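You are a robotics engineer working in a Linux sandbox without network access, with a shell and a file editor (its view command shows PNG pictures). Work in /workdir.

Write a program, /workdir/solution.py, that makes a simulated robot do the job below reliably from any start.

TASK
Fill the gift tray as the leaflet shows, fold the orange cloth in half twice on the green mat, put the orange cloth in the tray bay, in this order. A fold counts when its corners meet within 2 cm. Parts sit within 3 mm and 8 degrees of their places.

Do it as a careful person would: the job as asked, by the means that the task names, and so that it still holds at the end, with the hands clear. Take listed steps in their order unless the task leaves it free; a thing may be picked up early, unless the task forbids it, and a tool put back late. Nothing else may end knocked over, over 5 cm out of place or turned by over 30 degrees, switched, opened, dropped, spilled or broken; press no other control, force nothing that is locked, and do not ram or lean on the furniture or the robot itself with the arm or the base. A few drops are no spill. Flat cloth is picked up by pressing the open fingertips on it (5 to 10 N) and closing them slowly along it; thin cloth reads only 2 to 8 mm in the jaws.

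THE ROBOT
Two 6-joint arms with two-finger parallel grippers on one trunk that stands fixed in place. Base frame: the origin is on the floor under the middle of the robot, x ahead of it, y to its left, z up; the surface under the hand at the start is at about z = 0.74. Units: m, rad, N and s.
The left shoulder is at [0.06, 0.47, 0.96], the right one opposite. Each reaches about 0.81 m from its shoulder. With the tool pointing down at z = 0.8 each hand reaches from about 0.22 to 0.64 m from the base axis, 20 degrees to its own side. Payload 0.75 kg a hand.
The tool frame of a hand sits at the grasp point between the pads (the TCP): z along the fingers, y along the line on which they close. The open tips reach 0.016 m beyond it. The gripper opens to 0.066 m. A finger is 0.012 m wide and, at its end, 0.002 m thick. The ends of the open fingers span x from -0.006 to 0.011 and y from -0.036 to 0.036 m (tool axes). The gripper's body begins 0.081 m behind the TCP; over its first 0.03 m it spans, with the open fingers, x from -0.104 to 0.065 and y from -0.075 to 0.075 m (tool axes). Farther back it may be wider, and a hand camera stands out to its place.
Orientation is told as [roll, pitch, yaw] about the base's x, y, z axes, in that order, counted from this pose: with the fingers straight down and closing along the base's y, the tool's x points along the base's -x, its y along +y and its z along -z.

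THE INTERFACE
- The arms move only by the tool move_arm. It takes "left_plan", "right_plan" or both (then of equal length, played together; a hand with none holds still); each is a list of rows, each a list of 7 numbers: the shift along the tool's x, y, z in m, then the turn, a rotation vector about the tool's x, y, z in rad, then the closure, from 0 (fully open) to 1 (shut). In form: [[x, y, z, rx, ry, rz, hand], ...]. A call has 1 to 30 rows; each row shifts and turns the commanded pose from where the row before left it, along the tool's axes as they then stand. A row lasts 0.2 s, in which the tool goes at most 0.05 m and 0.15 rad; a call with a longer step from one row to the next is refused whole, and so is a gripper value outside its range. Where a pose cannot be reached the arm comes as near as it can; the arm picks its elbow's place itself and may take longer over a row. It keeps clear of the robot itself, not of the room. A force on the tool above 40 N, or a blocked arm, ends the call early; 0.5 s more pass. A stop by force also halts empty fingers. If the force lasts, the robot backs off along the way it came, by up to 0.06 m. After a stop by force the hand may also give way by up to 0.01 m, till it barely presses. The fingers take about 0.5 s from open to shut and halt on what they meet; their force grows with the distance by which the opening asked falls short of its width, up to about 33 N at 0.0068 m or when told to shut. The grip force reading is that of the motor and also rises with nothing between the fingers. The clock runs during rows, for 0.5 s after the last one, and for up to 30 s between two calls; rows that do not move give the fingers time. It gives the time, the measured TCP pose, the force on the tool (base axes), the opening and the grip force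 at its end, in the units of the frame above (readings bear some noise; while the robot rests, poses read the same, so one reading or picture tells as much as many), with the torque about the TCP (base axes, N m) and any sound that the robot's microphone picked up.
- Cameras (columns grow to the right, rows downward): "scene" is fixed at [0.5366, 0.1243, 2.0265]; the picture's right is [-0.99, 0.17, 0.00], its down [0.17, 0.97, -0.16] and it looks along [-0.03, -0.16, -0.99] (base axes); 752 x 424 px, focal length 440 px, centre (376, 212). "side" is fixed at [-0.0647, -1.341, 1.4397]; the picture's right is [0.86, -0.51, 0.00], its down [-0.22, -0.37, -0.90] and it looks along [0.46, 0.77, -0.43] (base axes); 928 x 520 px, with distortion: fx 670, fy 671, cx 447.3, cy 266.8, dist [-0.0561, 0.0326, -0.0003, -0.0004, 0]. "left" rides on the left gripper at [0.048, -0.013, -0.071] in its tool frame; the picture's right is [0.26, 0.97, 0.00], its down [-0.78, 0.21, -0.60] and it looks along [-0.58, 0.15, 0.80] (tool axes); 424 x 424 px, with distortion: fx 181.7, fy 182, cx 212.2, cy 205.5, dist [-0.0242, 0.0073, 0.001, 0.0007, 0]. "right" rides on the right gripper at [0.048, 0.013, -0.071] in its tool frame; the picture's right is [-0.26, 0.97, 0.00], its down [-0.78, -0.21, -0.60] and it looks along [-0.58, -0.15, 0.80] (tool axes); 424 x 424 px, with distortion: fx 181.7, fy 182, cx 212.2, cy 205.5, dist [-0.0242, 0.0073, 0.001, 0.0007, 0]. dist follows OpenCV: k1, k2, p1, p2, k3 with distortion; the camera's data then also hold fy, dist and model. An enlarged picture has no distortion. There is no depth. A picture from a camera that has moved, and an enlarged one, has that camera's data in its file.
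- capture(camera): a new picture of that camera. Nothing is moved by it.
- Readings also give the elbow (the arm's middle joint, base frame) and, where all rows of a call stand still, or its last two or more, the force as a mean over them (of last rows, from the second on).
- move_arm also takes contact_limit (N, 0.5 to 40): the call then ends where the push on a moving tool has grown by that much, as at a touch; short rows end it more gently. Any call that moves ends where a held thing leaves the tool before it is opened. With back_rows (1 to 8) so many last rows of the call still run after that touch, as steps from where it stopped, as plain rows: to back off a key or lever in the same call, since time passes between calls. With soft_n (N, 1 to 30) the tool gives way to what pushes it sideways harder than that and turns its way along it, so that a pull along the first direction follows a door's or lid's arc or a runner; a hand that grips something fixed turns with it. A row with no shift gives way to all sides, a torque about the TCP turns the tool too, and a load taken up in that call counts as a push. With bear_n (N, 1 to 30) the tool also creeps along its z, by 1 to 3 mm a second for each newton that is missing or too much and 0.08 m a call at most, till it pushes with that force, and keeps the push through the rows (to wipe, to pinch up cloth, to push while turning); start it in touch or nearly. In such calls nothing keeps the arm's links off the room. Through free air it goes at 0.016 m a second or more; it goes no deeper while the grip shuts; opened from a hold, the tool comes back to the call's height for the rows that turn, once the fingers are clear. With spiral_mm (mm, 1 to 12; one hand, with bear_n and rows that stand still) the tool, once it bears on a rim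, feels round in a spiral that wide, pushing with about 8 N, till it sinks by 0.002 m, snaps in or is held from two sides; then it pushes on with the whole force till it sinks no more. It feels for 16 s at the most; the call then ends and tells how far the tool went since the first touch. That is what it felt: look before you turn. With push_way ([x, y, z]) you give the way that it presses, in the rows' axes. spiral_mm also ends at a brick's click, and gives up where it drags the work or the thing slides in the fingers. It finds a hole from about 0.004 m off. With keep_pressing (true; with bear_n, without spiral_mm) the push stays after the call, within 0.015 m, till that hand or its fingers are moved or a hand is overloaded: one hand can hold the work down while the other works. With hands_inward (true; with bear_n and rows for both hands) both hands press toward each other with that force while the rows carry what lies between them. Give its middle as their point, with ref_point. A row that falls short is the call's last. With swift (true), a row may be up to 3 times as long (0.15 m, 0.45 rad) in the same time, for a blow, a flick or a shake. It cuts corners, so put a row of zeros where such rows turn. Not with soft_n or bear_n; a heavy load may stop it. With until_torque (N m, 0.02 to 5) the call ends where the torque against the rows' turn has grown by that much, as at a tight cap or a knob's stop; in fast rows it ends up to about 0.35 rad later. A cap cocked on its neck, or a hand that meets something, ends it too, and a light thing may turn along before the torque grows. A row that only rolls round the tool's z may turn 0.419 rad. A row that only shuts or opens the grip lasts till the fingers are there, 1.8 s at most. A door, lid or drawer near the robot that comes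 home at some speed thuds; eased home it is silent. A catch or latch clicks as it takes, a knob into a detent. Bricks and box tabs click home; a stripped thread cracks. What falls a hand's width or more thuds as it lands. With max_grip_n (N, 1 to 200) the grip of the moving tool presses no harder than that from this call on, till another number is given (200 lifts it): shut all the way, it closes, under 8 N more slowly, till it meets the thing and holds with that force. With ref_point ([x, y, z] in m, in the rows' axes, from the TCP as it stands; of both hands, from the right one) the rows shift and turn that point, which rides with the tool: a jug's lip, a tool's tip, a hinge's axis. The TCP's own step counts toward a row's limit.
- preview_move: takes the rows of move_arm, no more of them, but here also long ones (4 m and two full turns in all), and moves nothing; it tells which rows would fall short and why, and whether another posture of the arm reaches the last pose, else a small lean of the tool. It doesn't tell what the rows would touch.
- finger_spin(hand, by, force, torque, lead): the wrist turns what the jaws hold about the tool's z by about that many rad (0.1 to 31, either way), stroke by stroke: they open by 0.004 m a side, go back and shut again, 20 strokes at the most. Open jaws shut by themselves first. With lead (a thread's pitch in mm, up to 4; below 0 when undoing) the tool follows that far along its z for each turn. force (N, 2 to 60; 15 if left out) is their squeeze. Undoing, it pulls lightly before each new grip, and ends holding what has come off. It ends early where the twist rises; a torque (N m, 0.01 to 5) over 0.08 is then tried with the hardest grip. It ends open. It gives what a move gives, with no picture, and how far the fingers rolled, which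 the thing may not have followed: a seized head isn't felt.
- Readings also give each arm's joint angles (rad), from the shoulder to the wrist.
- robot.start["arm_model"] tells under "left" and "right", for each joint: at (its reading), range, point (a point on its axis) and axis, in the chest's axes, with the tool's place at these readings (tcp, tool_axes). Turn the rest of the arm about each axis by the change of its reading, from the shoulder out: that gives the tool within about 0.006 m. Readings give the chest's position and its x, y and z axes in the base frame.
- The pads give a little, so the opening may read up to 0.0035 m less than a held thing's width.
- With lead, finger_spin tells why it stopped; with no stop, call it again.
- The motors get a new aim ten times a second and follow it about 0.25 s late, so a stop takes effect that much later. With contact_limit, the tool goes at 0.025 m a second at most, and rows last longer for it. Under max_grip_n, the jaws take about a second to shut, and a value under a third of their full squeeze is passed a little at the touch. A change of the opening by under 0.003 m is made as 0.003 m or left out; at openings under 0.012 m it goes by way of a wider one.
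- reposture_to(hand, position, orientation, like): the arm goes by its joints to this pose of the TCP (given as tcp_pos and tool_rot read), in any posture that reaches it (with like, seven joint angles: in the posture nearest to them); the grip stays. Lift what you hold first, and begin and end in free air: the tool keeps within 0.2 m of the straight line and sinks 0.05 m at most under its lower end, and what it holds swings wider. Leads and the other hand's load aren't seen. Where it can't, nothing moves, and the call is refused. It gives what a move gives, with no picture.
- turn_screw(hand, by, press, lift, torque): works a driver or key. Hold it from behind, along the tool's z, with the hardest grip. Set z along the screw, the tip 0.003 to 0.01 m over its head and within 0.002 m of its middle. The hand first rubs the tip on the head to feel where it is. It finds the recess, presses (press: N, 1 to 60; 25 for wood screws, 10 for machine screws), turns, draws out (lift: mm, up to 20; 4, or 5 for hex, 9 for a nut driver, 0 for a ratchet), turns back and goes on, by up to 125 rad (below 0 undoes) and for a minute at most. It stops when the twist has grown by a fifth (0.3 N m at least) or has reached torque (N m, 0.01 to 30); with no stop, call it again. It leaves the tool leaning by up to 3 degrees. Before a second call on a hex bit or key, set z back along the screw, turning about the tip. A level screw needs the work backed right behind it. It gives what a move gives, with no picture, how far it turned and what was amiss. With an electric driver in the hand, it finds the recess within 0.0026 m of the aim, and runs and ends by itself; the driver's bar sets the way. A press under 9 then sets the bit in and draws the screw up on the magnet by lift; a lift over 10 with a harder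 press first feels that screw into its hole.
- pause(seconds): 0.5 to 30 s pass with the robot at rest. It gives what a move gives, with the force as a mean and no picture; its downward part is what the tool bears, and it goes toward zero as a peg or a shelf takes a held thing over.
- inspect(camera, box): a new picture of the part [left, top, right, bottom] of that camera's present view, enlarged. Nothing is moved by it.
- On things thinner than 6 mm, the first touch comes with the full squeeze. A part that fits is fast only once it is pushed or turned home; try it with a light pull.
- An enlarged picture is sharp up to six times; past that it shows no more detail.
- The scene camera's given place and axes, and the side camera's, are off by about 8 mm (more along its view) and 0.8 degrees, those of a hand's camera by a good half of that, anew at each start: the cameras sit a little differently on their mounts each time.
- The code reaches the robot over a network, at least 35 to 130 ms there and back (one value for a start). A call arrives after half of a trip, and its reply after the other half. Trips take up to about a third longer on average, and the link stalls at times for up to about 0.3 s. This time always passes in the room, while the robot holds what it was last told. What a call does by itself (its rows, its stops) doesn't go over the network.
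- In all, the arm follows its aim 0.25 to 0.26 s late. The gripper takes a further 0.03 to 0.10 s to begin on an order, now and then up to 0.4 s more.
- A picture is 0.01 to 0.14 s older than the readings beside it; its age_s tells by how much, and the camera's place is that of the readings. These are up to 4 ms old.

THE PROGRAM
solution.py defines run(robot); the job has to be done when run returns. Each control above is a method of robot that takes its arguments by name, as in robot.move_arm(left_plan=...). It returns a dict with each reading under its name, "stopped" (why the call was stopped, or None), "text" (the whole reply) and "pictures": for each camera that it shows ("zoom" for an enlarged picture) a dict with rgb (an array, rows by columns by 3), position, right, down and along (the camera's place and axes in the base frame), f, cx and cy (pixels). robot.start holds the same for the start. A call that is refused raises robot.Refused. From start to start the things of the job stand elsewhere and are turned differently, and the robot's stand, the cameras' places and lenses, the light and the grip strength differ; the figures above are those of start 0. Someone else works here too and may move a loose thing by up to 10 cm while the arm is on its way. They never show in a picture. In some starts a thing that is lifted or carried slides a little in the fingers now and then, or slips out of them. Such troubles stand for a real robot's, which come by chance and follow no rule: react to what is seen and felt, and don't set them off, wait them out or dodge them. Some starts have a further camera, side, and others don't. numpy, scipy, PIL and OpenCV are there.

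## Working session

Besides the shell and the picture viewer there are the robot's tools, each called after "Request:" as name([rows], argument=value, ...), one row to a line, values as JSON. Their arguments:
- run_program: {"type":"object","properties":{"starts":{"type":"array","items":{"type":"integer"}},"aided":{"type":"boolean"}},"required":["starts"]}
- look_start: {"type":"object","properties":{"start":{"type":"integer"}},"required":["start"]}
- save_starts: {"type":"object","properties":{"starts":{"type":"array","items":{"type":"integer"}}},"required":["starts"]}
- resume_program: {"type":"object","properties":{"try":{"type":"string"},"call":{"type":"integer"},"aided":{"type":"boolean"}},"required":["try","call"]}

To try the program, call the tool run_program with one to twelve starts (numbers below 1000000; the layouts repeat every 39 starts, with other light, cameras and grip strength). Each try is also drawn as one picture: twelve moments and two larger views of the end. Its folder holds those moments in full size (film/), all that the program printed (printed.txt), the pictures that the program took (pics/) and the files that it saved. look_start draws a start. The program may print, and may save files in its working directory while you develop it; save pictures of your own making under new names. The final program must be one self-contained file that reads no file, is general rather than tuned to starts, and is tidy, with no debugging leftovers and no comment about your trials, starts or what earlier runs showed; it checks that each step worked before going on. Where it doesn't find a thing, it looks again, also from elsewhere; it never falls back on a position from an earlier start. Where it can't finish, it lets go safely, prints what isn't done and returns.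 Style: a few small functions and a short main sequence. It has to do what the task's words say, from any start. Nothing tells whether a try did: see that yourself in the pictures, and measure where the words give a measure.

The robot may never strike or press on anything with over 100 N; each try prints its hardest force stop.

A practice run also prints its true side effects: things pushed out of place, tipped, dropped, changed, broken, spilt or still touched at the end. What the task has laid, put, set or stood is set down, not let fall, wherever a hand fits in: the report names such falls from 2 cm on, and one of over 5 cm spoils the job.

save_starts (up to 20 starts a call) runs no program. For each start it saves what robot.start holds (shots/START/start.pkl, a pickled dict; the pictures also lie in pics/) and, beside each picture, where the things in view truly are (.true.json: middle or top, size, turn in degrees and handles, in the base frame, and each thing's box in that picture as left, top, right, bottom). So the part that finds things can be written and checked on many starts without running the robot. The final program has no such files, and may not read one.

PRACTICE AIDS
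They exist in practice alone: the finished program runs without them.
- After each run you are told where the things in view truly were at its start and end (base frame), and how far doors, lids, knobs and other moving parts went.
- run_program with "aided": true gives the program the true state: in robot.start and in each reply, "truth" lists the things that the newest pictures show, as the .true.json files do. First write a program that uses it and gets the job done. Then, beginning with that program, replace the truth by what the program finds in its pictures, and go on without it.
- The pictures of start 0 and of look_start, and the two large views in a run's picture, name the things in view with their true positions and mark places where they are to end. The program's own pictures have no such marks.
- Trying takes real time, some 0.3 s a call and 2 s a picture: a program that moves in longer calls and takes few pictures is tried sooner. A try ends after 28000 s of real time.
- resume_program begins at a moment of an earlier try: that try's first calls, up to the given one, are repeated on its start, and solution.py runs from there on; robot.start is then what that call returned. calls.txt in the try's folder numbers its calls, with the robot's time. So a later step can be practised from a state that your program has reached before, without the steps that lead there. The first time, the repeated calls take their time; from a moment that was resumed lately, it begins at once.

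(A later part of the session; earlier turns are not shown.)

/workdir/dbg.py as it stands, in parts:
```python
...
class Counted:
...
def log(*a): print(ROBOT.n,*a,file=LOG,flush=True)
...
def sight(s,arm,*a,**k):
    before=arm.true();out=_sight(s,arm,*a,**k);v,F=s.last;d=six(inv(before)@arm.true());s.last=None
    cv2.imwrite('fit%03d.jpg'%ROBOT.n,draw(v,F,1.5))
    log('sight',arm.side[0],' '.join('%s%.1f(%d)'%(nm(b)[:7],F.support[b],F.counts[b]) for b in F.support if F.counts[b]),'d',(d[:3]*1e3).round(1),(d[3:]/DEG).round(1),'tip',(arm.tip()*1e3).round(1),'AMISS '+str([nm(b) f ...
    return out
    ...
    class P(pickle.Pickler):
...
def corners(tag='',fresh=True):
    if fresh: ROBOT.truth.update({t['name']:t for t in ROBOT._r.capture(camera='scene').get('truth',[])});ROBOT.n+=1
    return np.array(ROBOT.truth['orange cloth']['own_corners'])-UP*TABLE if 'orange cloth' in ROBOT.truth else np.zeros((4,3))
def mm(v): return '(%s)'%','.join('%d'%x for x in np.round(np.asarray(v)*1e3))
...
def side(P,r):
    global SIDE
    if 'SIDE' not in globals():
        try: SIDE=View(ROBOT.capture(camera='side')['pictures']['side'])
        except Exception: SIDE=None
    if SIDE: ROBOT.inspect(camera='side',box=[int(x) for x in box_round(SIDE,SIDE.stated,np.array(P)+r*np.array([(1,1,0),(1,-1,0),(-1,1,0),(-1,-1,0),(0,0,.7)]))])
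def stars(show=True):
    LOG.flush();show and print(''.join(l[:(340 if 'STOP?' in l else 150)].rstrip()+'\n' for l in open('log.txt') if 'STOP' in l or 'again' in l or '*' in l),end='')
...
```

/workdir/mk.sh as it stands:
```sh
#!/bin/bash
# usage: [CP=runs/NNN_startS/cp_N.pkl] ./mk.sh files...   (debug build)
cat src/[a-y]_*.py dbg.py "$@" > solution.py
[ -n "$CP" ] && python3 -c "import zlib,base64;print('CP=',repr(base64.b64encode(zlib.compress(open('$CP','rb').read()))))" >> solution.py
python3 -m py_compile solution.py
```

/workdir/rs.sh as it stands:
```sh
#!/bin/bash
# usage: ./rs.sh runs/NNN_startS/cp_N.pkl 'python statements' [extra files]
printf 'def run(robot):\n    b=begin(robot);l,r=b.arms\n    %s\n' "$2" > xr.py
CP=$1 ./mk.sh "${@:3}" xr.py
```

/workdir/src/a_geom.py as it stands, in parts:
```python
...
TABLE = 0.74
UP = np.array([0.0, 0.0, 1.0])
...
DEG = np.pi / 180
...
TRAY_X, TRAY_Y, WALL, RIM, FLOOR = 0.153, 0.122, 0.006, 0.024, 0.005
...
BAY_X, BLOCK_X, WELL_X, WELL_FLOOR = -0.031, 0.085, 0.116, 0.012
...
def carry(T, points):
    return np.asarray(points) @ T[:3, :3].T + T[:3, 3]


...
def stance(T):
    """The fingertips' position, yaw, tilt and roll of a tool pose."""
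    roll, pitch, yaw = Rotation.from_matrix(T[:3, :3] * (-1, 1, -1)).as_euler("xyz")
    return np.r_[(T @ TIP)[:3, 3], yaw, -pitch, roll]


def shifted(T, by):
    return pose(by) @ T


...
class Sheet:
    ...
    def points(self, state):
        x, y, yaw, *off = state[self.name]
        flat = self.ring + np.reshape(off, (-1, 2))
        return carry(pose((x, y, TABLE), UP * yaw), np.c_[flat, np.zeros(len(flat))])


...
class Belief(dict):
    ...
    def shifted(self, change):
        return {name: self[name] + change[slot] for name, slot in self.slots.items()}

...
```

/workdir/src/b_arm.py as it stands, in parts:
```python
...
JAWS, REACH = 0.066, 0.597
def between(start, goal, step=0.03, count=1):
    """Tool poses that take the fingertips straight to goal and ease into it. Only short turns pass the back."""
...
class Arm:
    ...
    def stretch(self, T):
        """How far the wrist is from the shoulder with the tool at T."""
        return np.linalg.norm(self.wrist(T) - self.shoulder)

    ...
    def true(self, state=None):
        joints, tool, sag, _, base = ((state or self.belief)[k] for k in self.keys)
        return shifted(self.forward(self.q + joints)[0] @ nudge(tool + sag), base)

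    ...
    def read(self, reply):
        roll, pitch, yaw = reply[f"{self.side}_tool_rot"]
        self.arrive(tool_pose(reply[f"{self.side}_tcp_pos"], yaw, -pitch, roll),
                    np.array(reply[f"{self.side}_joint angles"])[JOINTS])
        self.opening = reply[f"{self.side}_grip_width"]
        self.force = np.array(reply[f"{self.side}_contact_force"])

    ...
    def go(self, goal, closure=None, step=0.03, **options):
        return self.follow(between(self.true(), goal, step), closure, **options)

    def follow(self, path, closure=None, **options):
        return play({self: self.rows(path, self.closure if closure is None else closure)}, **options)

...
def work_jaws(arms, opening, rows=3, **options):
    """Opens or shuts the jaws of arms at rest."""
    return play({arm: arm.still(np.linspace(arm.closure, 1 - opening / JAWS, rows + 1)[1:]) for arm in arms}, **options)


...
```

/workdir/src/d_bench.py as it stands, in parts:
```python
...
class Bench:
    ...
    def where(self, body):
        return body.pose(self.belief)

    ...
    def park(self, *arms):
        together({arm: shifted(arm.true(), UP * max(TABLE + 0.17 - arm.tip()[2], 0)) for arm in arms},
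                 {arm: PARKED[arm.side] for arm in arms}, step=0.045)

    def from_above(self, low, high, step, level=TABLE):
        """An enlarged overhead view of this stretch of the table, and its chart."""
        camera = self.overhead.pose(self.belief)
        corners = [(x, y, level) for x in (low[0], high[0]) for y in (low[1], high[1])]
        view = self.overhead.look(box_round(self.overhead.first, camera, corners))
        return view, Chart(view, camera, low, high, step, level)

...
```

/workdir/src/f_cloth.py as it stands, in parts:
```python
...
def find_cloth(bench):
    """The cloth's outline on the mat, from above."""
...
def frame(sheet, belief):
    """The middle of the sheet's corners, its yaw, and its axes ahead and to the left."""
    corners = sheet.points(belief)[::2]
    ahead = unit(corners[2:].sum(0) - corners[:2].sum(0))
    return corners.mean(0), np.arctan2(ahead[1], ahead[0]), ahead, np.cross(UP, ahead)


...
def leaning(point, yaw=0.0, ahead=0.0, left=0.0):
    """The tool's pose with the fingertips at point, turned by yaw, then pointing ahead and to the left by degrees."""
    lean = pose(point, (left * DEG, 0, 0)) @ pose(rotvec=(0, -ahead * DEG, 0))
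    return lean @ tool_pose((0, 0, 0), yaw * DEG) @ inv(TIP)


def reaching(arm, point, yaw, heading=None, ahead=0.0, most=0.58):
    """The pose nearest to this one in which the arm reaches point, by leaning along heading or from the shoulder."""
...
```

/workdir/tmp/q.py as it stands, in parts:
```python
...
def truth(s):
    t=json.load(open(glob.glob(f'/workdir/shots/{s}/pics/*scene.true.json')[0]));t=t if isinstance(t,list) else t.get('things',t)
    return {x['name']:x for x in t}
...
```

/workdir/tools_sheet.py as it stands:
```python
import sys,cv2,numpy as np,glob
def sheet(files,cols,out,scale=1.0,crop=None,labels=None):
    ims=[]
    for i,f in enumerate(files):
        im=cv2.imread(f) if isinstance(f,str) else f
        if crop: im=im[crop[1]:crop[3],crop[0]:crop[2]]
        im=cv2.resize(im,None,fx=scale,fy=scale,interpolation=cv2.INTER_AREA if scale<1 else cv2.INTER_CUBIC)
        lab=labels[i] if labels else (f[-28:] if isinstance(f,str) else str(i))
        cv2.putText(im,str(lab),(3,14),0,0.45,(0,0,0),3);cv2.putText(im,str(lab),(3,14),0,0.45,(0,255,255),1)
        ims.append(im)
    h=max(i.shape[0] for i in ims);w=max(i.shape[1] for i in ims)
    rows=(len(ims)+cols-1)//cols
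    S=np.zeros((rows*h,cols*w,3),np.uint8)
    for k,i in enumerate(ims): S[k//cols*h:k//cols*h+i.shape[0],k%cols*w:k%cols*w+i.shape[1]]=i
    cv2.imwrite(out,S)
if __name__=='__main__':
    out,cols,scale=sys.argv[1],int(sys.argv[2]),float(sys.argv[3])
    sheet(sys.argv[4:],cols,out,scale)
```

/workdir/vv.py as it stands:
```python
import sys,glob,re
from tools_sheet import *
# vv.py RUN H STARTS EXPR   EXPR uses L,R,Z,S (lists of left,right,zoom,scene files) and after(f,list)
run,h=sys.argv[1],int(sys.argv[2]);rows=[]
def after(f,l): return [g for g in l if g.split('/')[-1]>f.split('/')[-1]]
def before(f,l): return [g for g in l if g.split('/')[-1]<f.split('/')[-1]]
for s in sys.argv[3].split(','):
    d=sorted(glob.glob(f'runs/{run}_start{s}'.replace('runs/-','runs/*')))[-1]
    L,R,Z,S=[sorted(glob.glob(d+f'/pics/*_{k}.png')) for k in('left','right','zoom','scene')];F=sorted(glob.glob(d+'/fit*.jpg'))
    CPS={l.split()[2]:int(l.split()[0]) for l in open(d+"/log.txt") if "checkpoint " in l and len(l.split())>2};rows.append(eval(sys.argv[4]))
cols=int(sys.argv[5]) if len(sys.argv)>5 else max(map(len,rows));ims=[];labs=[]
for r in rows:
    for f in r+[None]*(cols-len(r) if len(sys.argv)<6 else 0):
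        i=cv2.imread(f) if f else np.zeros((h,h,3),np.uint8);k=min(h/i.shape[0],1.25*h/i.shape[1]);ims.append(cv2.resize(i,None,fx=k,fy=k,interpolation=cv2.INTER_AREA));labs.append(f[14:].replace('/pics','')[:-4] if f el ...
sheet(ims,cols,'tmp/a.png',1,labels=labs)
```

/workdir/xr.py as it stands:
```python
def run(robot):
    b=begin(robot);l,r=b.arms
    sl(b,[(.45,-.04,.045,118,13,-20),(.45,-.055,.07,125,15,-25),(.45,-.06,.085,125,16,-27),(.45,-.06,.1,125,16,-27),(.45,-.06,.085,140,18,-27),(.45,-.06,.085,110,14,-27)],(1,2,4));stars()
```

View /workdir/tmp/a.png

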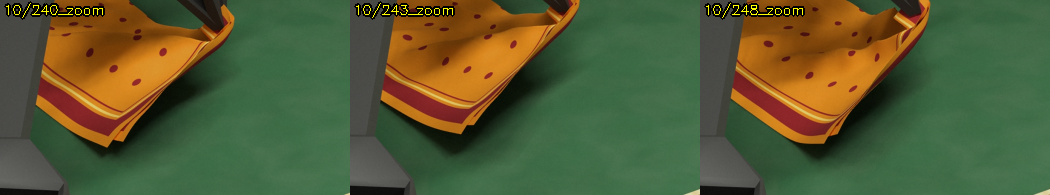

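```bash
cd /workdir; for s in 3 4 5 6 7 30 37; do echo "== $s"; grep -E 'tip seen|alone|\+ J|turned|FOLD2|\+ shut C3|drag|BAY' runs/145_start$s/log.txt | sed 's/ w \[.*//; s/^[0-9]* [+*] //; s/ open.*//' | cut -c1-110; done; python3 vv.py 145 200 4,5,30,37 'Z[-9:]' 9
```

```text
== 3
tip seen (10,-16,0)
alone grip (-4,4,-5) hd 1.7 K (26,7,0) (-2,17,0) J (13,9) (7,10,1) len 0.325
J (15,6) (6,7,1) (331,167,0)
tip seen (22,2,0)
turned C3 (331,169,0) (10,14,1) (0,3,23) (3,23,19) max 29
FOLD2 C3 (331,169,0) (11,14,0) (-10,3,0) (-7,19,0) max 23
shut C3 (327,164,0) (12,15,0) (-9,3,0) (-8,17,0) max 24
drag C3 (328,-320,5) (-2,15,8) (-16,3,0) (-9,21,2) max 22
BAY C3 (325,-321,5) (-3,16,3) (-21,2,0) (-16,24,0) max 28
== 4
tip seen (-4,-1,0)
alone grip (5,7,-5) hd 1.4 K (-9,4,10) (-23,8,20) J (-2,3) (6,2,0) len 0.324
J (-1,3) (8,4,1) (325,156,0)
tip seen (-1,0,0)
turned C3 (324,158,0) (9,9,1) (3,20,28) (22,35,5) max 41
FOLD2 C3 (324,158,0) (9,9,1) (-7,26,12) (21,34,3) max 40
shut C3 (322,151,0) (8,10,1) (-9,29,6) (17,34,5) max 38
drag C3 (313,-230,7) (-11,0,0) (-19,6,14) (-42,-8,39) max 57
BAY C3 (312,-231,5) (-16,0,1) (-8,15,16) (-43,2,36) max 56
== 5
tip seen (-2,12,0)
alone grip (18,22,-5) hd 1.3 K (5,0,0) (-1,2,2) J (-3,-2) (-6,-3,1) len 0.329
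J (-1,0) (-5,-2,0) (326,177,0)
tip seen (11,25,0)
turned C3 (325,178,0) (-1,4,1) (6,-12,24) (8,-8,22) max 28
FOLD2 C3 (325,178,0) (-1,3,1) (3,-6,1) (1,-9,2) max 12
shut C3 (318,168,0) (-2,3,1) (3,-7,1) (-3,-11,5) max 14
drag C3 (300,-289,7) (-6,-9,0) (-2,-27,4) (-15,-33,4) max 36
BAY C3 (297,-290,5) (-9,-8,1) (-7,-24,1) (-20,-28,0) max 34
== 6
tip seen (-4,-1,0)
alone grip (3,17,-5) hd 1.4 K (-5,1,0) (-8,10,7) J (-12,11) (-6,10,1) len 0.341
J (-11,11) (-5,10,1) (343,174,0)
tip seen (-2,-1,0)
turned C3 (342,175,0) (-4,14,0) (-6,9,21) (3,23,12) max 26
FOLD2 C3 (342,175,0) (-4,14,1) (-14,10,0) (-3,20,1) max 20
shut C3 (339,172,0) (-1,17,0) (-12,13,0) (-4,22,1) max 22
drag C3 (319,-206,7) (-64,24,-2) (-79,-7,21) (-75,-43,29) max 91
BAY C3 (322,-206,5) (-73,22,0) (-84,-8,19) (-76,-47,34) max 95
== 7
tip seen (-2,3,0)
alone grip (4,16,-5) hd 2.1 K (2,0,5) (-5,11,3) J (6,3) (2,2,0) len 0.337
J (5,1) (2,0,1) (327,181,0)
tip seen (5,20,0)
turned C3 (324,184,1) (4,4,1) (7,-3,18) (12,12,12) max 20
FOLD2 C3 (324,183,1) (4,4,0) (-1,-1,6) (3,8,4) max 10
shut C3 (324,183,0) (4,5,1) (0,0,11) (-1,8,10) max 12
drag C3 (302,-307,6) (-2,2,6) (0,-4,7) (-4,3,7) max 8
BAY C3 (295,-309,5) (-10,1,2) (-10,-6,1) (-20,-1,0) max 20
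== 30
tip seen (16,0,0)
alone grip (10,16,-5) hd 1.2 K (0,0,-1) (-7,9,7) J (-6,-2) (-8,-1,1) len 0.329
J (18,-1) (-6,-1,0) (333,164,0)
tip seen (25,14,0)
turned C3 (332,165,0) (-5,1,1) (3,15,23) (9,23,16) max 30
FOLD2 C3 (332,165,0) (-5,0,1) (-5,18,0) (4,22,9) max 25
shut C3 (331,162,0) (-4,1,1) (-4,19,0) (1,21,9) max 22
drag C3 (292,-423,5) (0,-1,3) (-13,-2,5) (-24,-8,12) max 27
BAY C3 (290,-425,5) (-6,-2,0) (-18,-2,0) (-26,-5,0) max 26
== 37
tip seen (10,-9,0)
alone grip (6,-13,-5) hd 4.0 K (22,13,4) (-1,7,2) J (-2,4) (4,4,-1) len 0.320
J (24,8) (6,5,0) (322,147,1)
tip seen (23,6,0)
turned C3 (320,149,0) (9,17,0) (7,52,24) (9,62,22) max 66
FOLD2 C3 (320,150,1) (10,17,-1) (2,53,-1) (3,60,4) max 60
shut C3 (318,144,1) (8,17,-1) (0,50,-1) (-2,56,2) max 56
drag C3 (287,-335,6) (3,16,-1) (-10,44,-1) (-19,44,-1) max 47
BAY C3 (285,-336,5) (0,16,0) (-13,45,0) (-22,46,3) max 51
```

View /workdir/tmp/a.png

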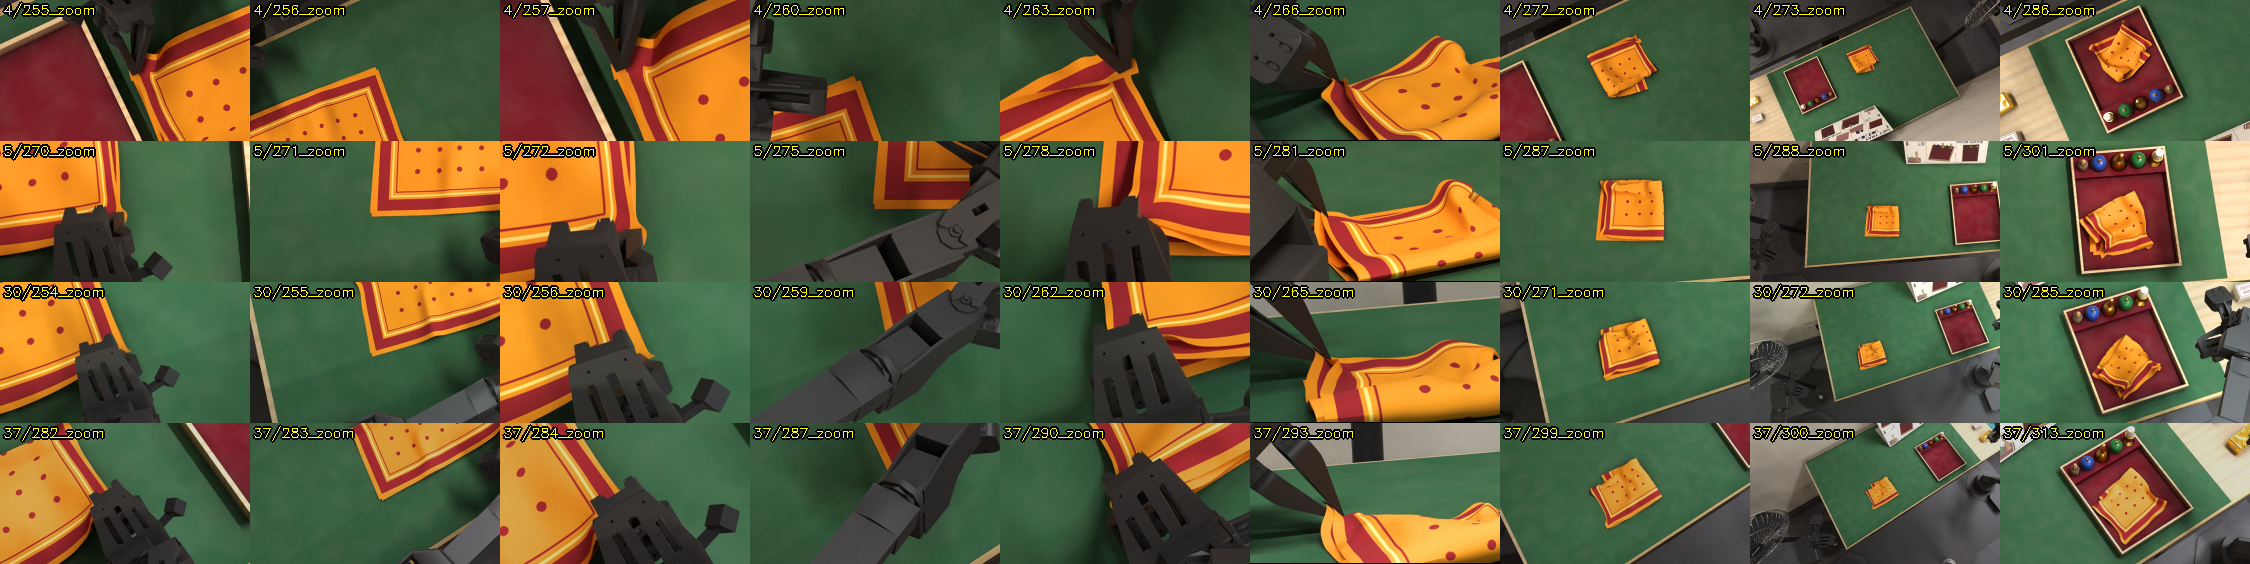

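```bash
cd /workdir; cat > v2.py <<'E'
def rel(b,tag):
    C=corners();t=np.array(ROBOT.truth['orange cloth']['centre']);d=C[3]-t+UP*TABLE
    if tag=='0': rel.C=C-C[3]
    log('*',tag,'C3',mm(C[3]),'turn %d'%(np.arctan2(-d[0],d[1])/DEG-45),*[mm((C[i]-C[3]-rel.C[i])[:2]) for i in(0,1,2)],'max %d'%(1e3*max(np.linalg.norm(p-q) for p in C for q in C)),b.right.opening)
def drag(b,along=.5,way=((.01,.038),(-.09,.038),(-.15,.02),(-.175,.011)),pin=.035,opening=.05,rel_open=.024,yaw=0,ahead=10,left=0,first=.027,pics=True,dx=0):
    arm,sheet=b.right,find_cloth(b);P=sheet.points(b.belief);rel(b,'0')
    p=np.r_[P[2,0]+along*(P[4,0]-P[2,0]),P[3,1:]]+(0,pin,0)
    T=reaching(arm,p,0,0,5,.588);log('* fold',mm(p),np.round(stance(T)[3:]/DEG))
    def jaws(w,h=-.002): return shifted(T,(0,-w/2,h))
    arm.go(jaws(opening,.1),1-opening/JAWS,step=.04);b.sight(arm)
    arm.follow(between(arm.true(),jaws(opening,.02),.015)+between(jaws(opening,.02),jaws(opening),.004))
    W=np.r_[np.linspace(opening,0,12)[1:],0,0];arm.follow([jaws(w) for w in W],1-W/JAWS);rel(b,'shut')
    mid=frame(sheet,b.belief)[0]-p
    x,y,_=carry(b.where(b.tray),(BAY_X+dx-mid[0],TRAY_Y,0))
    arm.go(shifted(arm.true(),(0,-.02,first)),step=.012)
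    for i,(s,h) in enumerate(way):
        arm.go(leaning((x,y+s,TABLE+h),yaw,ahead,left),step=.012);rel(b,'%d'%(1e3*s))
        if pics: side([(x,y+s+.07,TABLE+.02)],.11)
    work_jaws([arm],rel_open,1);rel(b,'open')
    arm.go(shifted(arm.true(),UP*.05),step=.01);b.park(arm);rel(b,'BAY')
    x,y=b.belief['tray'][:2];b.from_above((x-.16,y-.13),(x+.16,y+.13),.01);stars()
E
./rs.sh runs/145_start7/cp_234.pkl 'drag(b,.52)' v2.py
```

```text
(no output)
```

Request:
resume_program(try="145_start7", call=234, aided=true)

```text
start 7: the program ran to its end; ended at 387 s after 27 calls; force stops 0; side effects: none; picture: runs/147_start7/film.png
truly, at the start (base frame, m): incense stand middle [0.546, -0.181, 0.757], turned -30.0 degrees; blue powder jar middle [0.379, -0.103, 0.765], turned 17.0 degrees; brass bell middle [0.618, -0.109, 0.779], turned -124.0 degrees; green powder jar middle [0.47, -0.202, 0.765], turned 163.0 degrees; brass candlestick middle [0.455, -0.122, 0.763], turned -78.0 degrees; white candle middle [0.314, -0.145, 0.765], turned 74.0 degrees; stubby incense stick middle [0.633, -0.212, 0.758], turned -41.0 degrees; orange cloth middle [0.491, 0.099, 0.742], its own corners [[0.31, 0.251, 0.74], [0.333, -0.078, 0.74], [0.672, -0.055, 0.74], [0.649, 0.275, 0.74]], 100% lying open; green mat top [0.547, -0.08, 0.74], turned -90.0 degrees; tray bay top [0.365, -0.385, 0.745], turned -90.0 degrees; red-lined gift tray middle [0.396, -0.385, 0.752], turned -90.0 degrees
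truly, at the end (base frame, m): incense stand middle [0.512, -0.291, 0.769], turned -30.0 degrees; blue powder jar middle [0.512, -0.333, 0.777], turned 17.0 degrees; brass bell middle [0.511, -0.382, 0.791], turned 129.0 degrees; green powder jar middle [0.513, -0.431, 0.777], turned 164.0 degrees; brass candlestick middle [0.512, -0.478, 0.775], turned -78.0 degrees; white candle middle [0.512, -0.477, 0.807], turned 74.0 degrees; stubby incense stick middle [0.513, -0.291, 0.792], turned -163.0 degrees; orange cloth middle [0.351, -0.388, 0.751], its own corners [[0.274, -0.318, 0.746], [0.273, -0.324, 0.746], [0.263, -0.331, 0.751], [0.278, -0.312, 0.746]], 20% lying open; green mat top [0.547, -0.08, 0.74], turned -90.0 degrees; tray bay top [0.365, -0.385, 0.745], turned -90.0 degrees; gold parcel middle [0.337, -0.775, 0.757], turned -85.0 degrees; wick packet middle [0.447, -0.775, 0.755], turned -93.0 degrees; floor fan vanes middle [0.447, 0.784, 0.99], turned to 0.0 degrees (shut 0.0, open 180.0); red-lined gift tray middle [0.396, -0.385, 0.752], turned -90.0 degrees; teal box lid flap middle [0.412, -0.883, 0.741], turned to 0.0 degrees (shut 90.0, open 0.0)
truly, parts that move: floor fan vanes turns from 0 (shut) to 180 (open) degrees: 0 at the start, 0 to 0 on the way, 0 at the end; teal box lid flap turns from 90 (shut) to 0 (open) degrees: 0 at the start, 0 to 0 on the way, 0 at the end
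236 * 0 C3 (324,183,1) turn -1 (0,0) (0,0) (0,0) max 10 0.0198
236 * fold (402,62,740) [ 0. 27.  0.]
241 * shut C3 (321,178,1) turn 0 (-2,-1) (-3,-4) (-8,-10) max 11 0.0023
244 * 10 C3 (278,-137,0) turn 2 (-2,-6) (0,-8) (-13,-26) max 20 0.0023
248 * -90 C3 (278,-231,19) turn 0 (-3,-9) (-1,-11) (-14,-26) max 22 0.0023
251 * -150 C3 (276,-290,5) turn 1 (-4,-10) (-1,-12) (-14,-28) max 23 0.0023
254 * -175 C3 (280,-310,5) turn -1 (-5,-11) (-2,-13) (-16,-30) max 26 0.0023
257 * open C3 (278,-312,6) turn -1 (-7,-9) (-3,-11) (-18,-27) max 24 0.0241
260 * BAY C3 (278,-312,6) turn -1 (-8,-10) (-4,-11) (-18,-27) max 24 0.0241
```

```bash
cd /workdir; python3 vv.py - 280 7 'Z[-5:]' 3
```

```text
(no output)
```

View /workdir/tmp/a.png

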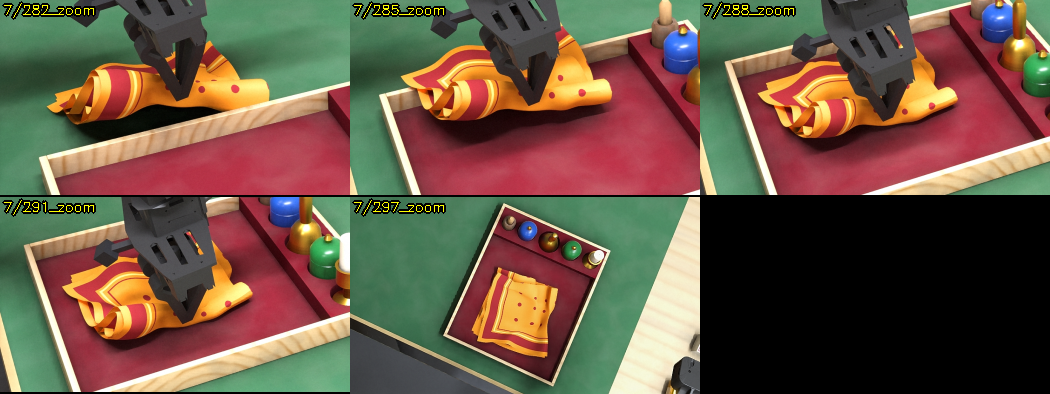

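```bash
cd /workdir; cat >> v2.py <<'E'
def spine(b,along=.5,roll=40,pin=.02,opening=.045,z0=.001,way=((.01,.036,40),(-.09,.036,35),(-.15,.02,28),(-.175,.011,25)),rel_open=.02,pics=True,ahead=0):
    arm,sheet=b.right,find_cloth(b);P=sheet.points(b.belief);rel(b,'0')
    p=np.r_[P[2,0]+along*(P[4,0]-P[2,0]),P[3,1:]]+(0,pin,0);c,s=np.cos(roll*DEG),np.sin(roll*DEG)
    def jaws(w,h=z0): return leaning(p+(0,-w/2*c,h+w/2*s),0,ahead,roll)
    log('* stretch %.3f'%arm.stretch(jaws(0)))
    arm.go(jaws(opening,.1),1-opening/JAWS,step=.04);b.sight(arm)
    arm.follow(between(arm.true(),jaws(opening,.02),.015)+between(jaws(opening,.02),jaws(opening),.004));rel(b,'down')
    if pics: side([p],.07)
    W=np.r_[np.linspace(opening,0,12)[1:],0,0];arm.follow([jaws(w) for w in W],1-W/JAWS);rel(b,'shut')
    if pics: side([p],.07)
    x,y,_=carry(b.where(b.tray),(BAY_X-(frame(sheet,b.belief)[0]-p)[0],TRAY_Y,0))
    arm.go(shifted(arm.true(),(0,-.01,way[0][1]-z0)),step=.008);rel(b,'lift')
    for i,(s,h,ro) in enumerate(way):
        arm.go(leaning((x,y+s,TABLE+h),0,ahead,ro),step=.012)
        if i in(0,len(way)-1): rel(b,'%d'%(1e3*s));pics and side([(x,y+s+.07,TABLE+.02)],.11)
    work_jaws([arm],rel_open,1)
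    arm.go(shifted(arm.true(),(0,-.012,.012)),step=.01);arm.go(shifted(arm.true(),UP*.05),step=.01);b.park(arm);rel(b,'BAY')
    x,y=b.belief['tray'][:2];b.from_above((x-.16,y-.13),(x+.16,y+.13),.01);stars()
E
./rs.sh runs/145_start7/cp_234.pkl 'spine(b)' v2.py
```

```text
(no output)
```

Request:
resume_program(try="145_start7", call=234, aided=true)

```text
start 7: the program ran to its end; ended at 388 s after 27 calls; force stops 0; side effects: none; picture: runs/148_start7/film.png
truly, at the start (base frame, m): incense stand middle [0.546, -0.181, 0.757], turned -30.0 degrees; blue powder jar middle [0.379, -0.103, 0.765], turned 17.0 degrees; brass bell middle [0.618, -0.109, 0.779], turned -124.0 degrees; green powder jar middle [0.47, -0.202, 0.765], turned 163.0 degrees; brass candlestick middle [0.455, -0.122, 0.763], turned -78.0 degrees; white candle middle [0.314, -0.145, 0.765], turned 74.0 degrees; stubby incense stick middle [0.633, -0.212, 0.758], turned -41.0 degrees; orange cloth middle [0.491, 0.099, 0.742], its own corners [[0.31, 0.251, 0.74], [0.333, -0.078, 0.74], [0.672, -0.055, 0.74], [0.649, 0.275, 0.74]], 100% lying open; green mat top [0.547, -0.08, 0.74], turned -90.0 degrees; tray bay top [0.365, -0.385, 0.745], turned -90.0 degrees; red-lined gift tray middle [0.396, -0.385, 0.752], turned -90.0 degrees
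truly, at the end (base frame, m): incense stand middle [0.512, -0.291, 0.769], turned -30.0 degrees; blue powder jar middle [0.512, -0.333, 0.777], turned 17.0 degrees; brass bell middle [0.511, -0.382, 0.791], turned 129.0 degrees; green powder jar middle [0.513, -0.431, 0.777], turned 164.0 degrees; brass candlestick middle [0.512, -0.478, 0.775], turned -78.0 degrees; white candle middle [0.512, -0.477, 0.807], turned 74.0 degrees; stubby incense stick middle [0.513, -0.291, 0.792], turned -163.0 degrees; orange cloth middle [0.359, -0.382, 0.75], its own corners [[0.281, -0.308, 0.746], [0.278, -0.316, 0.751], [0.275, -0.308, 0.751], [0.293, -0.299, 0.745]], 23% lying open; green mat top [0.547, -0.08, 0.74], turned -90.0 degrees; tray bay top [0.365, -0.385, 0.745], turned -90.0 degrees; gold parcel middle [0.337, -0.775, 0.757], turned -85.0 degrees; wick packet middle [0.447, -0.775, 0.755], turned -93.0 degrees; floor fan vanes middle [0.447, 0.784, 0.99], turned to 0.0 degrees (shut 0.0, open 180.0); red-lined gift tray middle [0.396, -0.385, 0.752], turned -90.0 degrees; teal box lid flap middle [0.412, -0.883, 0.741], turned to 0.0 degrees (shut 90.0, open 0.0)
truly, parts that move: floor fan vanes turns from 0 (shut) to 180 (open) degrees: 0 at the start, 0 to 0 on the way, 0 at the end; teal box lid flap turns from 90 (shut) to 0 (open) degrees: 0 at the start, 0 to 0 on the way, 0 at the end
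236 * 0 C3 (324,183,1) turn -1 (0,0) (0,0) (0,0) max 10 0.0198
236 * stretch 0.513
240 * down C3 (324,183,1) turn -1 (0,0) (1,0) (0,0) max 9 0.0446
244 * shut C3 (323,179,1) turn 0 (0,1) (0,0) (-3,0) max 9 0.0023
247 * lift C3 (322,165,0) turn -1 (-3,-3) (-1,-7) (-5,-6) max 13 0.0023
249 * 10 C3 (292,-121,1) turn -4 (-7,-7) (-2,-10) (-8,-11) max 18 0.0023
254 * -175 C3 (294,-297,6) turn -7 (-10,-13) (-8,-15) (-15,-17) max 18 0.0023
260 * BAY C3 (293,-299,5) turn -6 (-16,-13) (-14,-16) (-21,-17) max 23 0.0201
```

```bash
cd /workdir; python3 vv.py - 280 7 'Z[-5:]' 3
```

```text
(no output)
```

View /workdir/tmp/a.png

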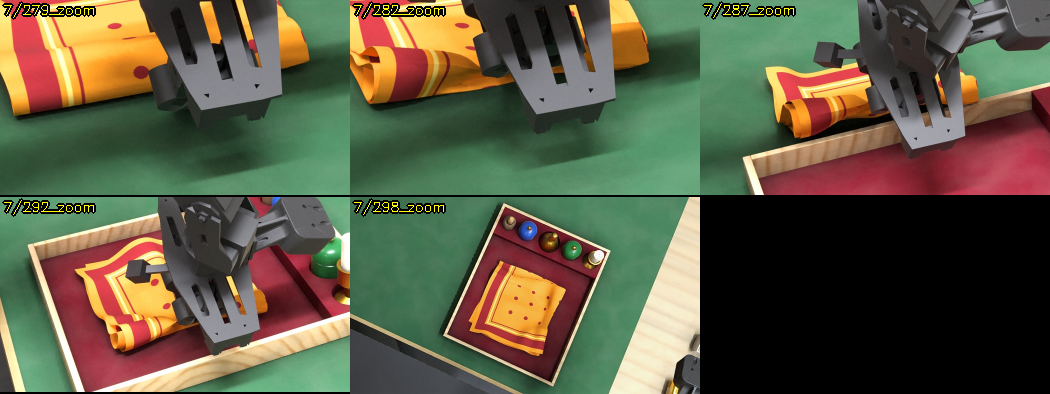

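```bash
cd /workdir; python3 - <<'E'
s=open('v2.py').read()
s=s.replace("for i,(s,h,ro) in enumerate(way):\n        arm.go(leaning((x,y+s,TABLE+h),0,ahead,ro),step=.012)\n        if i in(0,len(way)-1): rel(b,'%d'%(1e3*s));pics and side([(x,y+s+.07,TABLE+.02)],.11)",
"for i,(s,h,ro,dx) in enumerate(way):\n        arm.go(leaning((x+dx,y+s,TABLE+h),0,ahead,ro),step=.012)\n        rel(b,'%d %d'%(1e3*s,1e3*dx));pics and i in(0,len(way)-1) and side([(x,y+s+.07,TABLE+.02)],.11)")
open('v2.py','w').write(s)
E
./rs.sh runs/145_start7/cp_234.pkl 'spine(b,.5,ahead=8,pics=False,way=((.01,.034,40,-.015),(-.09,.032,38,-.015),(-.155,.014,32,-.015),(-.17,.009,30,-.005),(-.175,.008,30,.012),(-.167,.008,30,.012)))' v2.py
```

```text
(no output)
```

Request:
resume_program(try="145_start7", call=234, aided=true)

```text
start 7: the program ran to its end; ended at 390 s after 28 calls; force stops 0; side effects: none; picture: runs/149_start7/film.png
truly, at the start (base frame, m): incense stand middle [0.546, -0.181, 0.757], turned -30.0 degrees; blue powder jar middle [0.379, -0.103, 0.765], turned 17.0 degrees; brass bell middle [0.618, -0.109, 0.779], turned -124.0 degrees; green powder jar middle [0.47, -0.202, 0.765], turned 163.0 degrees; brass candlestick middle [0.455, -0.122, 0.763], turned -78.0 degrees; white candle middle [0.314, -0.145, 0.765], turned 74.0 degrees; stubby incense stick middle [0.633, -0.212, 0.758], turned -41.0 degrees; orange cloth middle [0.491, 0.099, 0.742], its own corners [[0.31, 0.251, 0.74], [0.333, -0.078, 0.74], [0.672, -0.055, 0.74], [0.649, 0.275, 0.74]], 100% lying open; green mat top [0.547, -0.08, 0.74], turned -90.0 degrees; tray bay top [0.365, -0.385, 0.745], turned -90.0 degrees; red-lined gift tray middle [0.396, -0.385, 0.752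], turned -90.0 degrees
truly, at the end (base frame, m): incense stand middle [0.512, -0.291, 0.769], turned -30.0 degrees; blue powder jar middle [0.512, -0.333, 0.777], turned 17.0 degrees; brass bell middle [0.511, -0.382, 0.791], turned 129.0 degrees; green powder jar middle [0.513, -0.431, 0.777], turned 164.0 degrees; brass candlestick middle [0.512, -0.478, 0.775], turned -78.0 degrees; white candle middle [0.512, -0.477, 0.807], turned 74.0 degrees; stubby incense stick middle [0.513, -0.291, 0.792], turned -163.0 degrees; orange cloth middle [0.36, -0.383, 0.75], its own corners [[0.271, -0.323, 0.745], [0.273, -0.328, 0.746], [0.268, -0.323, 0.746], [0.28, -0.312, 0.746]], 21% lying open; green mat top [0.547, -0.08, 0.74], turned -90.0 degrees; tray bay top [0.365, -0.385, 0.745], turned -90.0 degrees; gold parcel middle [0.337, -0.775, 0.757], turned -85.0 degrees; wick packet middle [0.447, -0.775, 0.755], turned -93.0 degrees; floor fan vanes middle [0.447, 0.784, 0.99], turned to 0.0 degrees (shut 0.0, open 180.0); red-lined gift tray middle [0.396, -0.385, 0.752], turned -90.0 degrees; teal box lid flap middle [0.412, -0.883, 0.741], turned to 0.0 degrees (shut 90.0, open 0.0)
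truly, parts that move: floor fan vanes turns from 0 (shut) to 180 (open) degrees: 0 at the start, 0 to 0 on the way, 0 at the end; teal box lid flap turns from 90 (shut) to 0 (open) degrees: 0 at the start, 0 to 0 on the way, 0 at the end
236 * 0 C3 (324,183,1) turn -1 (0,0) (0,0) (0,0) max 10 0.0198
236 * stretch 0.494
240 * down C3 (324,183,1) turn -2 (0,0) (0,0) (-1,0) max 9 0.0446
242 * shut C3 (323,181,1) turn 0 (0,1) (1,0) (-2,-1) max 9 0.0021
244 * lift C3 (320,166,1) turn 0 (-2,-3) (0,-5) (-5,-5) max 9 0.0021
246 * 10 -15 C3 (274,-121,1) turn -2 (-5,-6) (-1,-9) (-5,-7) max 18 0.0021
248 * -90 -15 C3 (267,-230,1) turn 2 (-7,-3) (0,2) (-8,1) max 28 0.0021
250 * -155 -15 C3 (279,-275,5) turn -6 (-10,-12) (-7,-12) (-13,-14) max 15 0.0021
252 * -170 -5 C3 (279,-291,6) turn -4 (-13,-15) (-10,-16) (-17,-18) max 20 0.0021
254 * -175 12 C3 (280,-308,6) turn 1 (-14,-18) (-9,-20) (-16,-23) max 23 0.0021
256 * -167 12 C3 (280,-312,6) turn 3 (-13,-18) (-7,-20) (-15,-24) max 22 0.0021
261 * BAY C3 (280,-312,6) turn 3 (-13,-15) (-6,-15) (-15,-19) max 17 0.0199
```

```bash
cd /workdir; python3 - <<'E'
s=open('v2.py').read()
s=s.replace("pics=True,ahead=0):","pics=True,ahead=0,yaw=0,X=None):").replace("TABLE+h),0,ahead,ro),step=.012)\n        rel(b,'%d %d'","TABLE+h),yaw,ahead,ro),step=.012)\n        rel(b,'%d %d'")
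s=s.replace("(BAY_X-(frame(sheet,b.belief)[0]-p)[0],TRAY_Y,0))\n    arm.go(shifted(arm.true(),(0,-.01","(BAY_X+(X if X is not None else -(frame(sheet,b.belief)[0]-p)[0]),TRAY_Y,0))\n    arm.go(shifted(arm.true(),(0,-.01")
open('v2.py','w').write(s)
E
./rs.sh runs/145_start7/cp_234.pkl 'spine(b,.82,ahead=12,yaw=-15,X=.015,way=((.01,.034,40,0),(-.09,.032,38,0),(-.165,.016,34,0),(-.2,.011,32,.012)))' v2.py
```

```text
(no output)
```

Request:
resume_program(try="145_start7", call=234, aided=true)

```text
start 7: the program ran to its end; ended at 389 s after 29 calls; force stops 0; side effects: none; picture: runs/150_start7/film.png
truly, at the start (base frame, m): incense stand middle [0.546, -0.181, 0.757], turned -30.0 degrees; blue powder jar middle [0.379, -0.103, 0.765], turned 17.0 degrees; brass bell middle [0.618, -0.109, 0.779], turned -124.0 degrees; green powder jar middle [0.47, -0.202, 0.765], turned 163.0 degrees; brass candlestick middle [0.455, -0.122, 0.763], turned -78.0 degrees; white candle middle [0.314, -0.145, 0.765], turned 74.0 degrees; stubby incense stick middle [0.633, -0.212, 0.758], turned -41.0 degrees; orange cloth middle [0.491, 0.099, 0.742], its own corners [[0.31, 0.251, 0.74], [0.333, -0.078, 0.74], [0.672, -0.055, 0.74], [0.649, 0.275, 0.74]], 100% lying open; green mat top [0.547, -0.08, 0.74], turned -90.0 degrees; tray bay top [0.365, -0.385, 0.745], turned -90.0 degrees; red-lined gift tray middle [0.396, -0.385, 0.752], turned -90.0 degrees
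truly, at the end (base frame, m): incense stand middle [0.512, -0.291, 0.769], turned -30.0 degrees; blue powder jar middle [0.512, -0.333, 0.777], turned 17.0 degrees; brass bell middle [0.511, -0.383, 0.791], turned 129.0 degrees; green powder jar middle [0.513, -0.431, 0.777], turned 164.0 degrees; brass candlestick middle [0.512, -0.478, 0.775], turned -78.0 degrees; white candle middle [0.512, -0.478, 0.807], turned 74.0 degrees; stubby incense stick middle [0.512, -0.291, 0.792], turned -163.0 degrees; orange cloth middle [0.36, -0.397, 0.751], its own corners [[0.311, -0.302, 0.746], [0.31, -0.306, 0.751], [0.306, -0.302, 0.751], [0.322, -0.294, 0.746]], 22% lying open; green mat top [0.547, -0.08, 0.74], turned -90.0 degrees; tray bay top [0.365, -0.385, 0.745], turned -90.0 degrees; gold parcel middle [0.337, -0.775, 0.757], turned -85.0 degrees; wick packet middle [0.447, -0.775, 0.755], turned -93.0 degrees; floor fan vanes middle [0.447, 0.784, 0.99], turned to 0.0 degrees (shut 0.0, open 180.0); red-lined gift tray middle [0.396, -0.385, 0.752], turned -90.0 degrees; teal box lid flap middle [0.412, -0.883, 0.741], turned to 0.0 degrees (shut 90.0, open 0.0)
truly, parts that move: floor fan vanes turns from 0 (shut) to 180 (open) degrees: 0 at the start, 0 to 0 on the way, 0 at the end; teal box lid flap turns from 90 (shut) to 0 (open) degrees: 0 at the start, 0 to 0 on the way, 0 at the end
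236 * 0 C3 (324,183,1) turn -1 (0,0) (0,0) (0,0) max 10 0.0198
236 * stretch 0.519
240 * down C3 (324,183,1) turn -2 (0,0) (1,0) (-1,0) max 9 0.0446
244 * shut C3 (325,182,1) turn -1 (1,1) (2,-1) (-1,-1) max 10 0.0025
247 * lift C3 (326,170,1) turn -2 (0,-2) (1,-4) (-3,-4) max 10 0.0025
249 * 10 0 C3 (301,-91,1) turn -19 (-6,-7) (-6,-12) (-9,-15) max 20 0.0025
252 * -90 0 C3 (304,-192,0) turn -22 (-11,-10) (-12,-10) (-18,-14) max 18 0.0025
254 * -165 0 C3 (314,-265,29) turn -24 (-13,-7) (-10,-9) (-16,-12) max 14 0.0025
256 * -200 12 C3 (323,-293,6) turn -25 (-13,-12) (-10,-12) (-18,-16) max 17 0.0025
262 * BAY C3 (322,-294,6) turn -24 (-15,-12) (-11,-11) (-19,-16) max 18 0.0203
```

```bash
cd /workdir; python3 vv.py - 280 7 'Z[-3:]' 3
```

```text
(no output)
```

View /workdir/tmp/a.png

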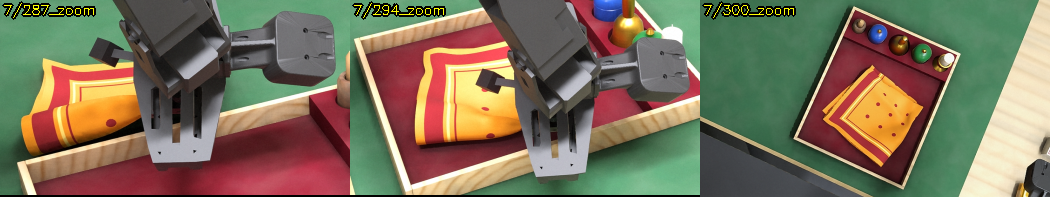

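```bash
cd /workdir; ./rs.sh runs/145_start7/cp_234.pkl 'spine(b,.52,ahead=10,pics=True,way=((.05,.15,40,0),(-.06,.17,40,0),(-.085,.13,40,0),(-.125,.09,40,0),(-.155,.045,36,0),(-.175,.012,32,0)))' v2.py
```

```text
(no output)
```

Request:
resume_program(try="145_start7", call=234, aided=true)

```text
start 7: the program ran to its end; ended at 394 s after 33 calls; force stops 0; side effects: none; picture: runs/151_start7/film.png
truly, at the start (base frame, m): incense stand middle [0.546, -0.181, 0.757], turned -30.0 degrees; blue powder jar middle [0.379, -0.103, 0.765], turned 17.0 degrees; brass bell middle [0.618, -0.109, 0.779], turned -124.0 degrees; green powder jar middle [0.47, -0.202, 0.765], turned 163.0 degrees; brass candlestick middle [0.455, -0.122, 0.763], turned -78.0 degrees; white candle middle [0.314, -0.145, 0.765], turned 74.0 degrees; stubby incense stick middle [0.633, -0.212, 0.758], turned -41.0 degrees; orange cloth middle [0.491, 0.099, 0.742], its own corners [[0.31, 0.251, 0.74], [0.333, -0.078, 0.74], [0.672, -0.055, 0.74], [0.649, 0.275, 0.74]], 100% lying open; green mat top [0.547, -0.08, 0.74], turned -90.0 degrees; tray bay top [0.365, -0.385, 0.745], turned -90.0 degrees; red-lined gift tray middle [0.396, -0.385, 0.752], turned -90.0 degrees
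truly, at the end (base frame, m): incense stand middle [0.512, -0.291, 0.769], turned -30.0 degrees; blue powder jar middle [0.512, -0.333, 0.777], turned 17.0 degrees; brass bell middle [0.511, -0.382, 0.791], turned 129.0 degrees; green powder jar middle [0.513, -0.431, 0.777], turned 164.0 degrees; brass candlestick middle [0.512, -0.478, 0.775], turned -78.0 degrees; white candle middle [0.512, -0.477, 0.807], turned 74.0 degrees; stubby incense stick middle [0.513, -0.291, 0.792], turned -163.0 degrees; orange cloth middle [0.365, -0.396, 0.753], its own corners [[0.288, -0.345, 0.746], [0.285, -0.346, 0.746], [0.279, -0.318, 0.745], [0.29, -0.349, 0.745]], 22% lying open; green mat top [0.547, -0.08, 0.74], turned -90.0 degrees; tray bay top [0.365, -0.385, 0.745], turned -90.0 degrees; gold parcel middle [0.337, -0.775, 0.757], turned -85.0 degrees; wick packet middle [0.447, -0.775, 0.755], turned -93.0 degrees; floor fan vanes middle [0.447, 0.784, 0.99], turned to 0.0 degrees (shut 0.0, open 180.0); red-lined gift tray middle [0.396, -0.385, 0.752], turned -90.0 degrees; teal box lid flap middle [0.412, -0.883, 0.741], turned to 0.0 degrees (shut 90.0, open 0.0)
truly, parts that move: floor fan vanes turns from 0 (shut) to 180 (open) degrees: 0 at the start, 0 to 0 on the way, 0 at the end; teal box lid flap turns from 90 (shut) to 0 (open) degrees: 0 at the start, 0 to 0 on the way, 0 at the end
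236 * 0 C3 (324,183,1) turn -1 (0,0) (0,0) (0,0) max 10 0.0198
236 * stretch 0.492
240 * down C3 (324,183,1) turn -2 (0,0) (1,0) (-1,0) max 9 0.0446
244 * shut C3 (323,180,0) turn 0 (0,1) (0,0) (-3,-1) max 9 0.0023
247 * lift C3 (327,25,2) turn 57 (-3,5) (2,32) (-5,24) max 33 0.0023
249 * 50 0 C3 (289,-226,7) turn 59 (0,4) (6,31) (-5,20) max 31 0.0023
252 * -60 0 C3 (285,-340,26) turn 59 (-1,3) (5,29) (-7,19) max 29 0.0023
254 * -85 0 C3 (291,-349,5) turn 47 (-1,-1) (2,6) (-8,26) max 34 0.0023
256 * -125 0 C3 (290,-349,5) turn 27 (-3,1) (1,9) (-8,37) max 45 0.0023
258 * -155 0 C3 (290,-349,5) turn 20 (-3,0) (1,9) (-8,38) max 46 0.0023
260 * -175 0 C3 (289,-349,7) turn 13 (-5,0) (-3,4) (-11,25) max 34 0.0023
266 * BAY C3 (290,-349,5) turn 12 (-6,0) (-4,4) (-14,23) max 32 0.0201
```

```bash
cd /workdir; python3 vv.py - 280 7 'Z[-3:]' 3
```

```text
(no output)
```

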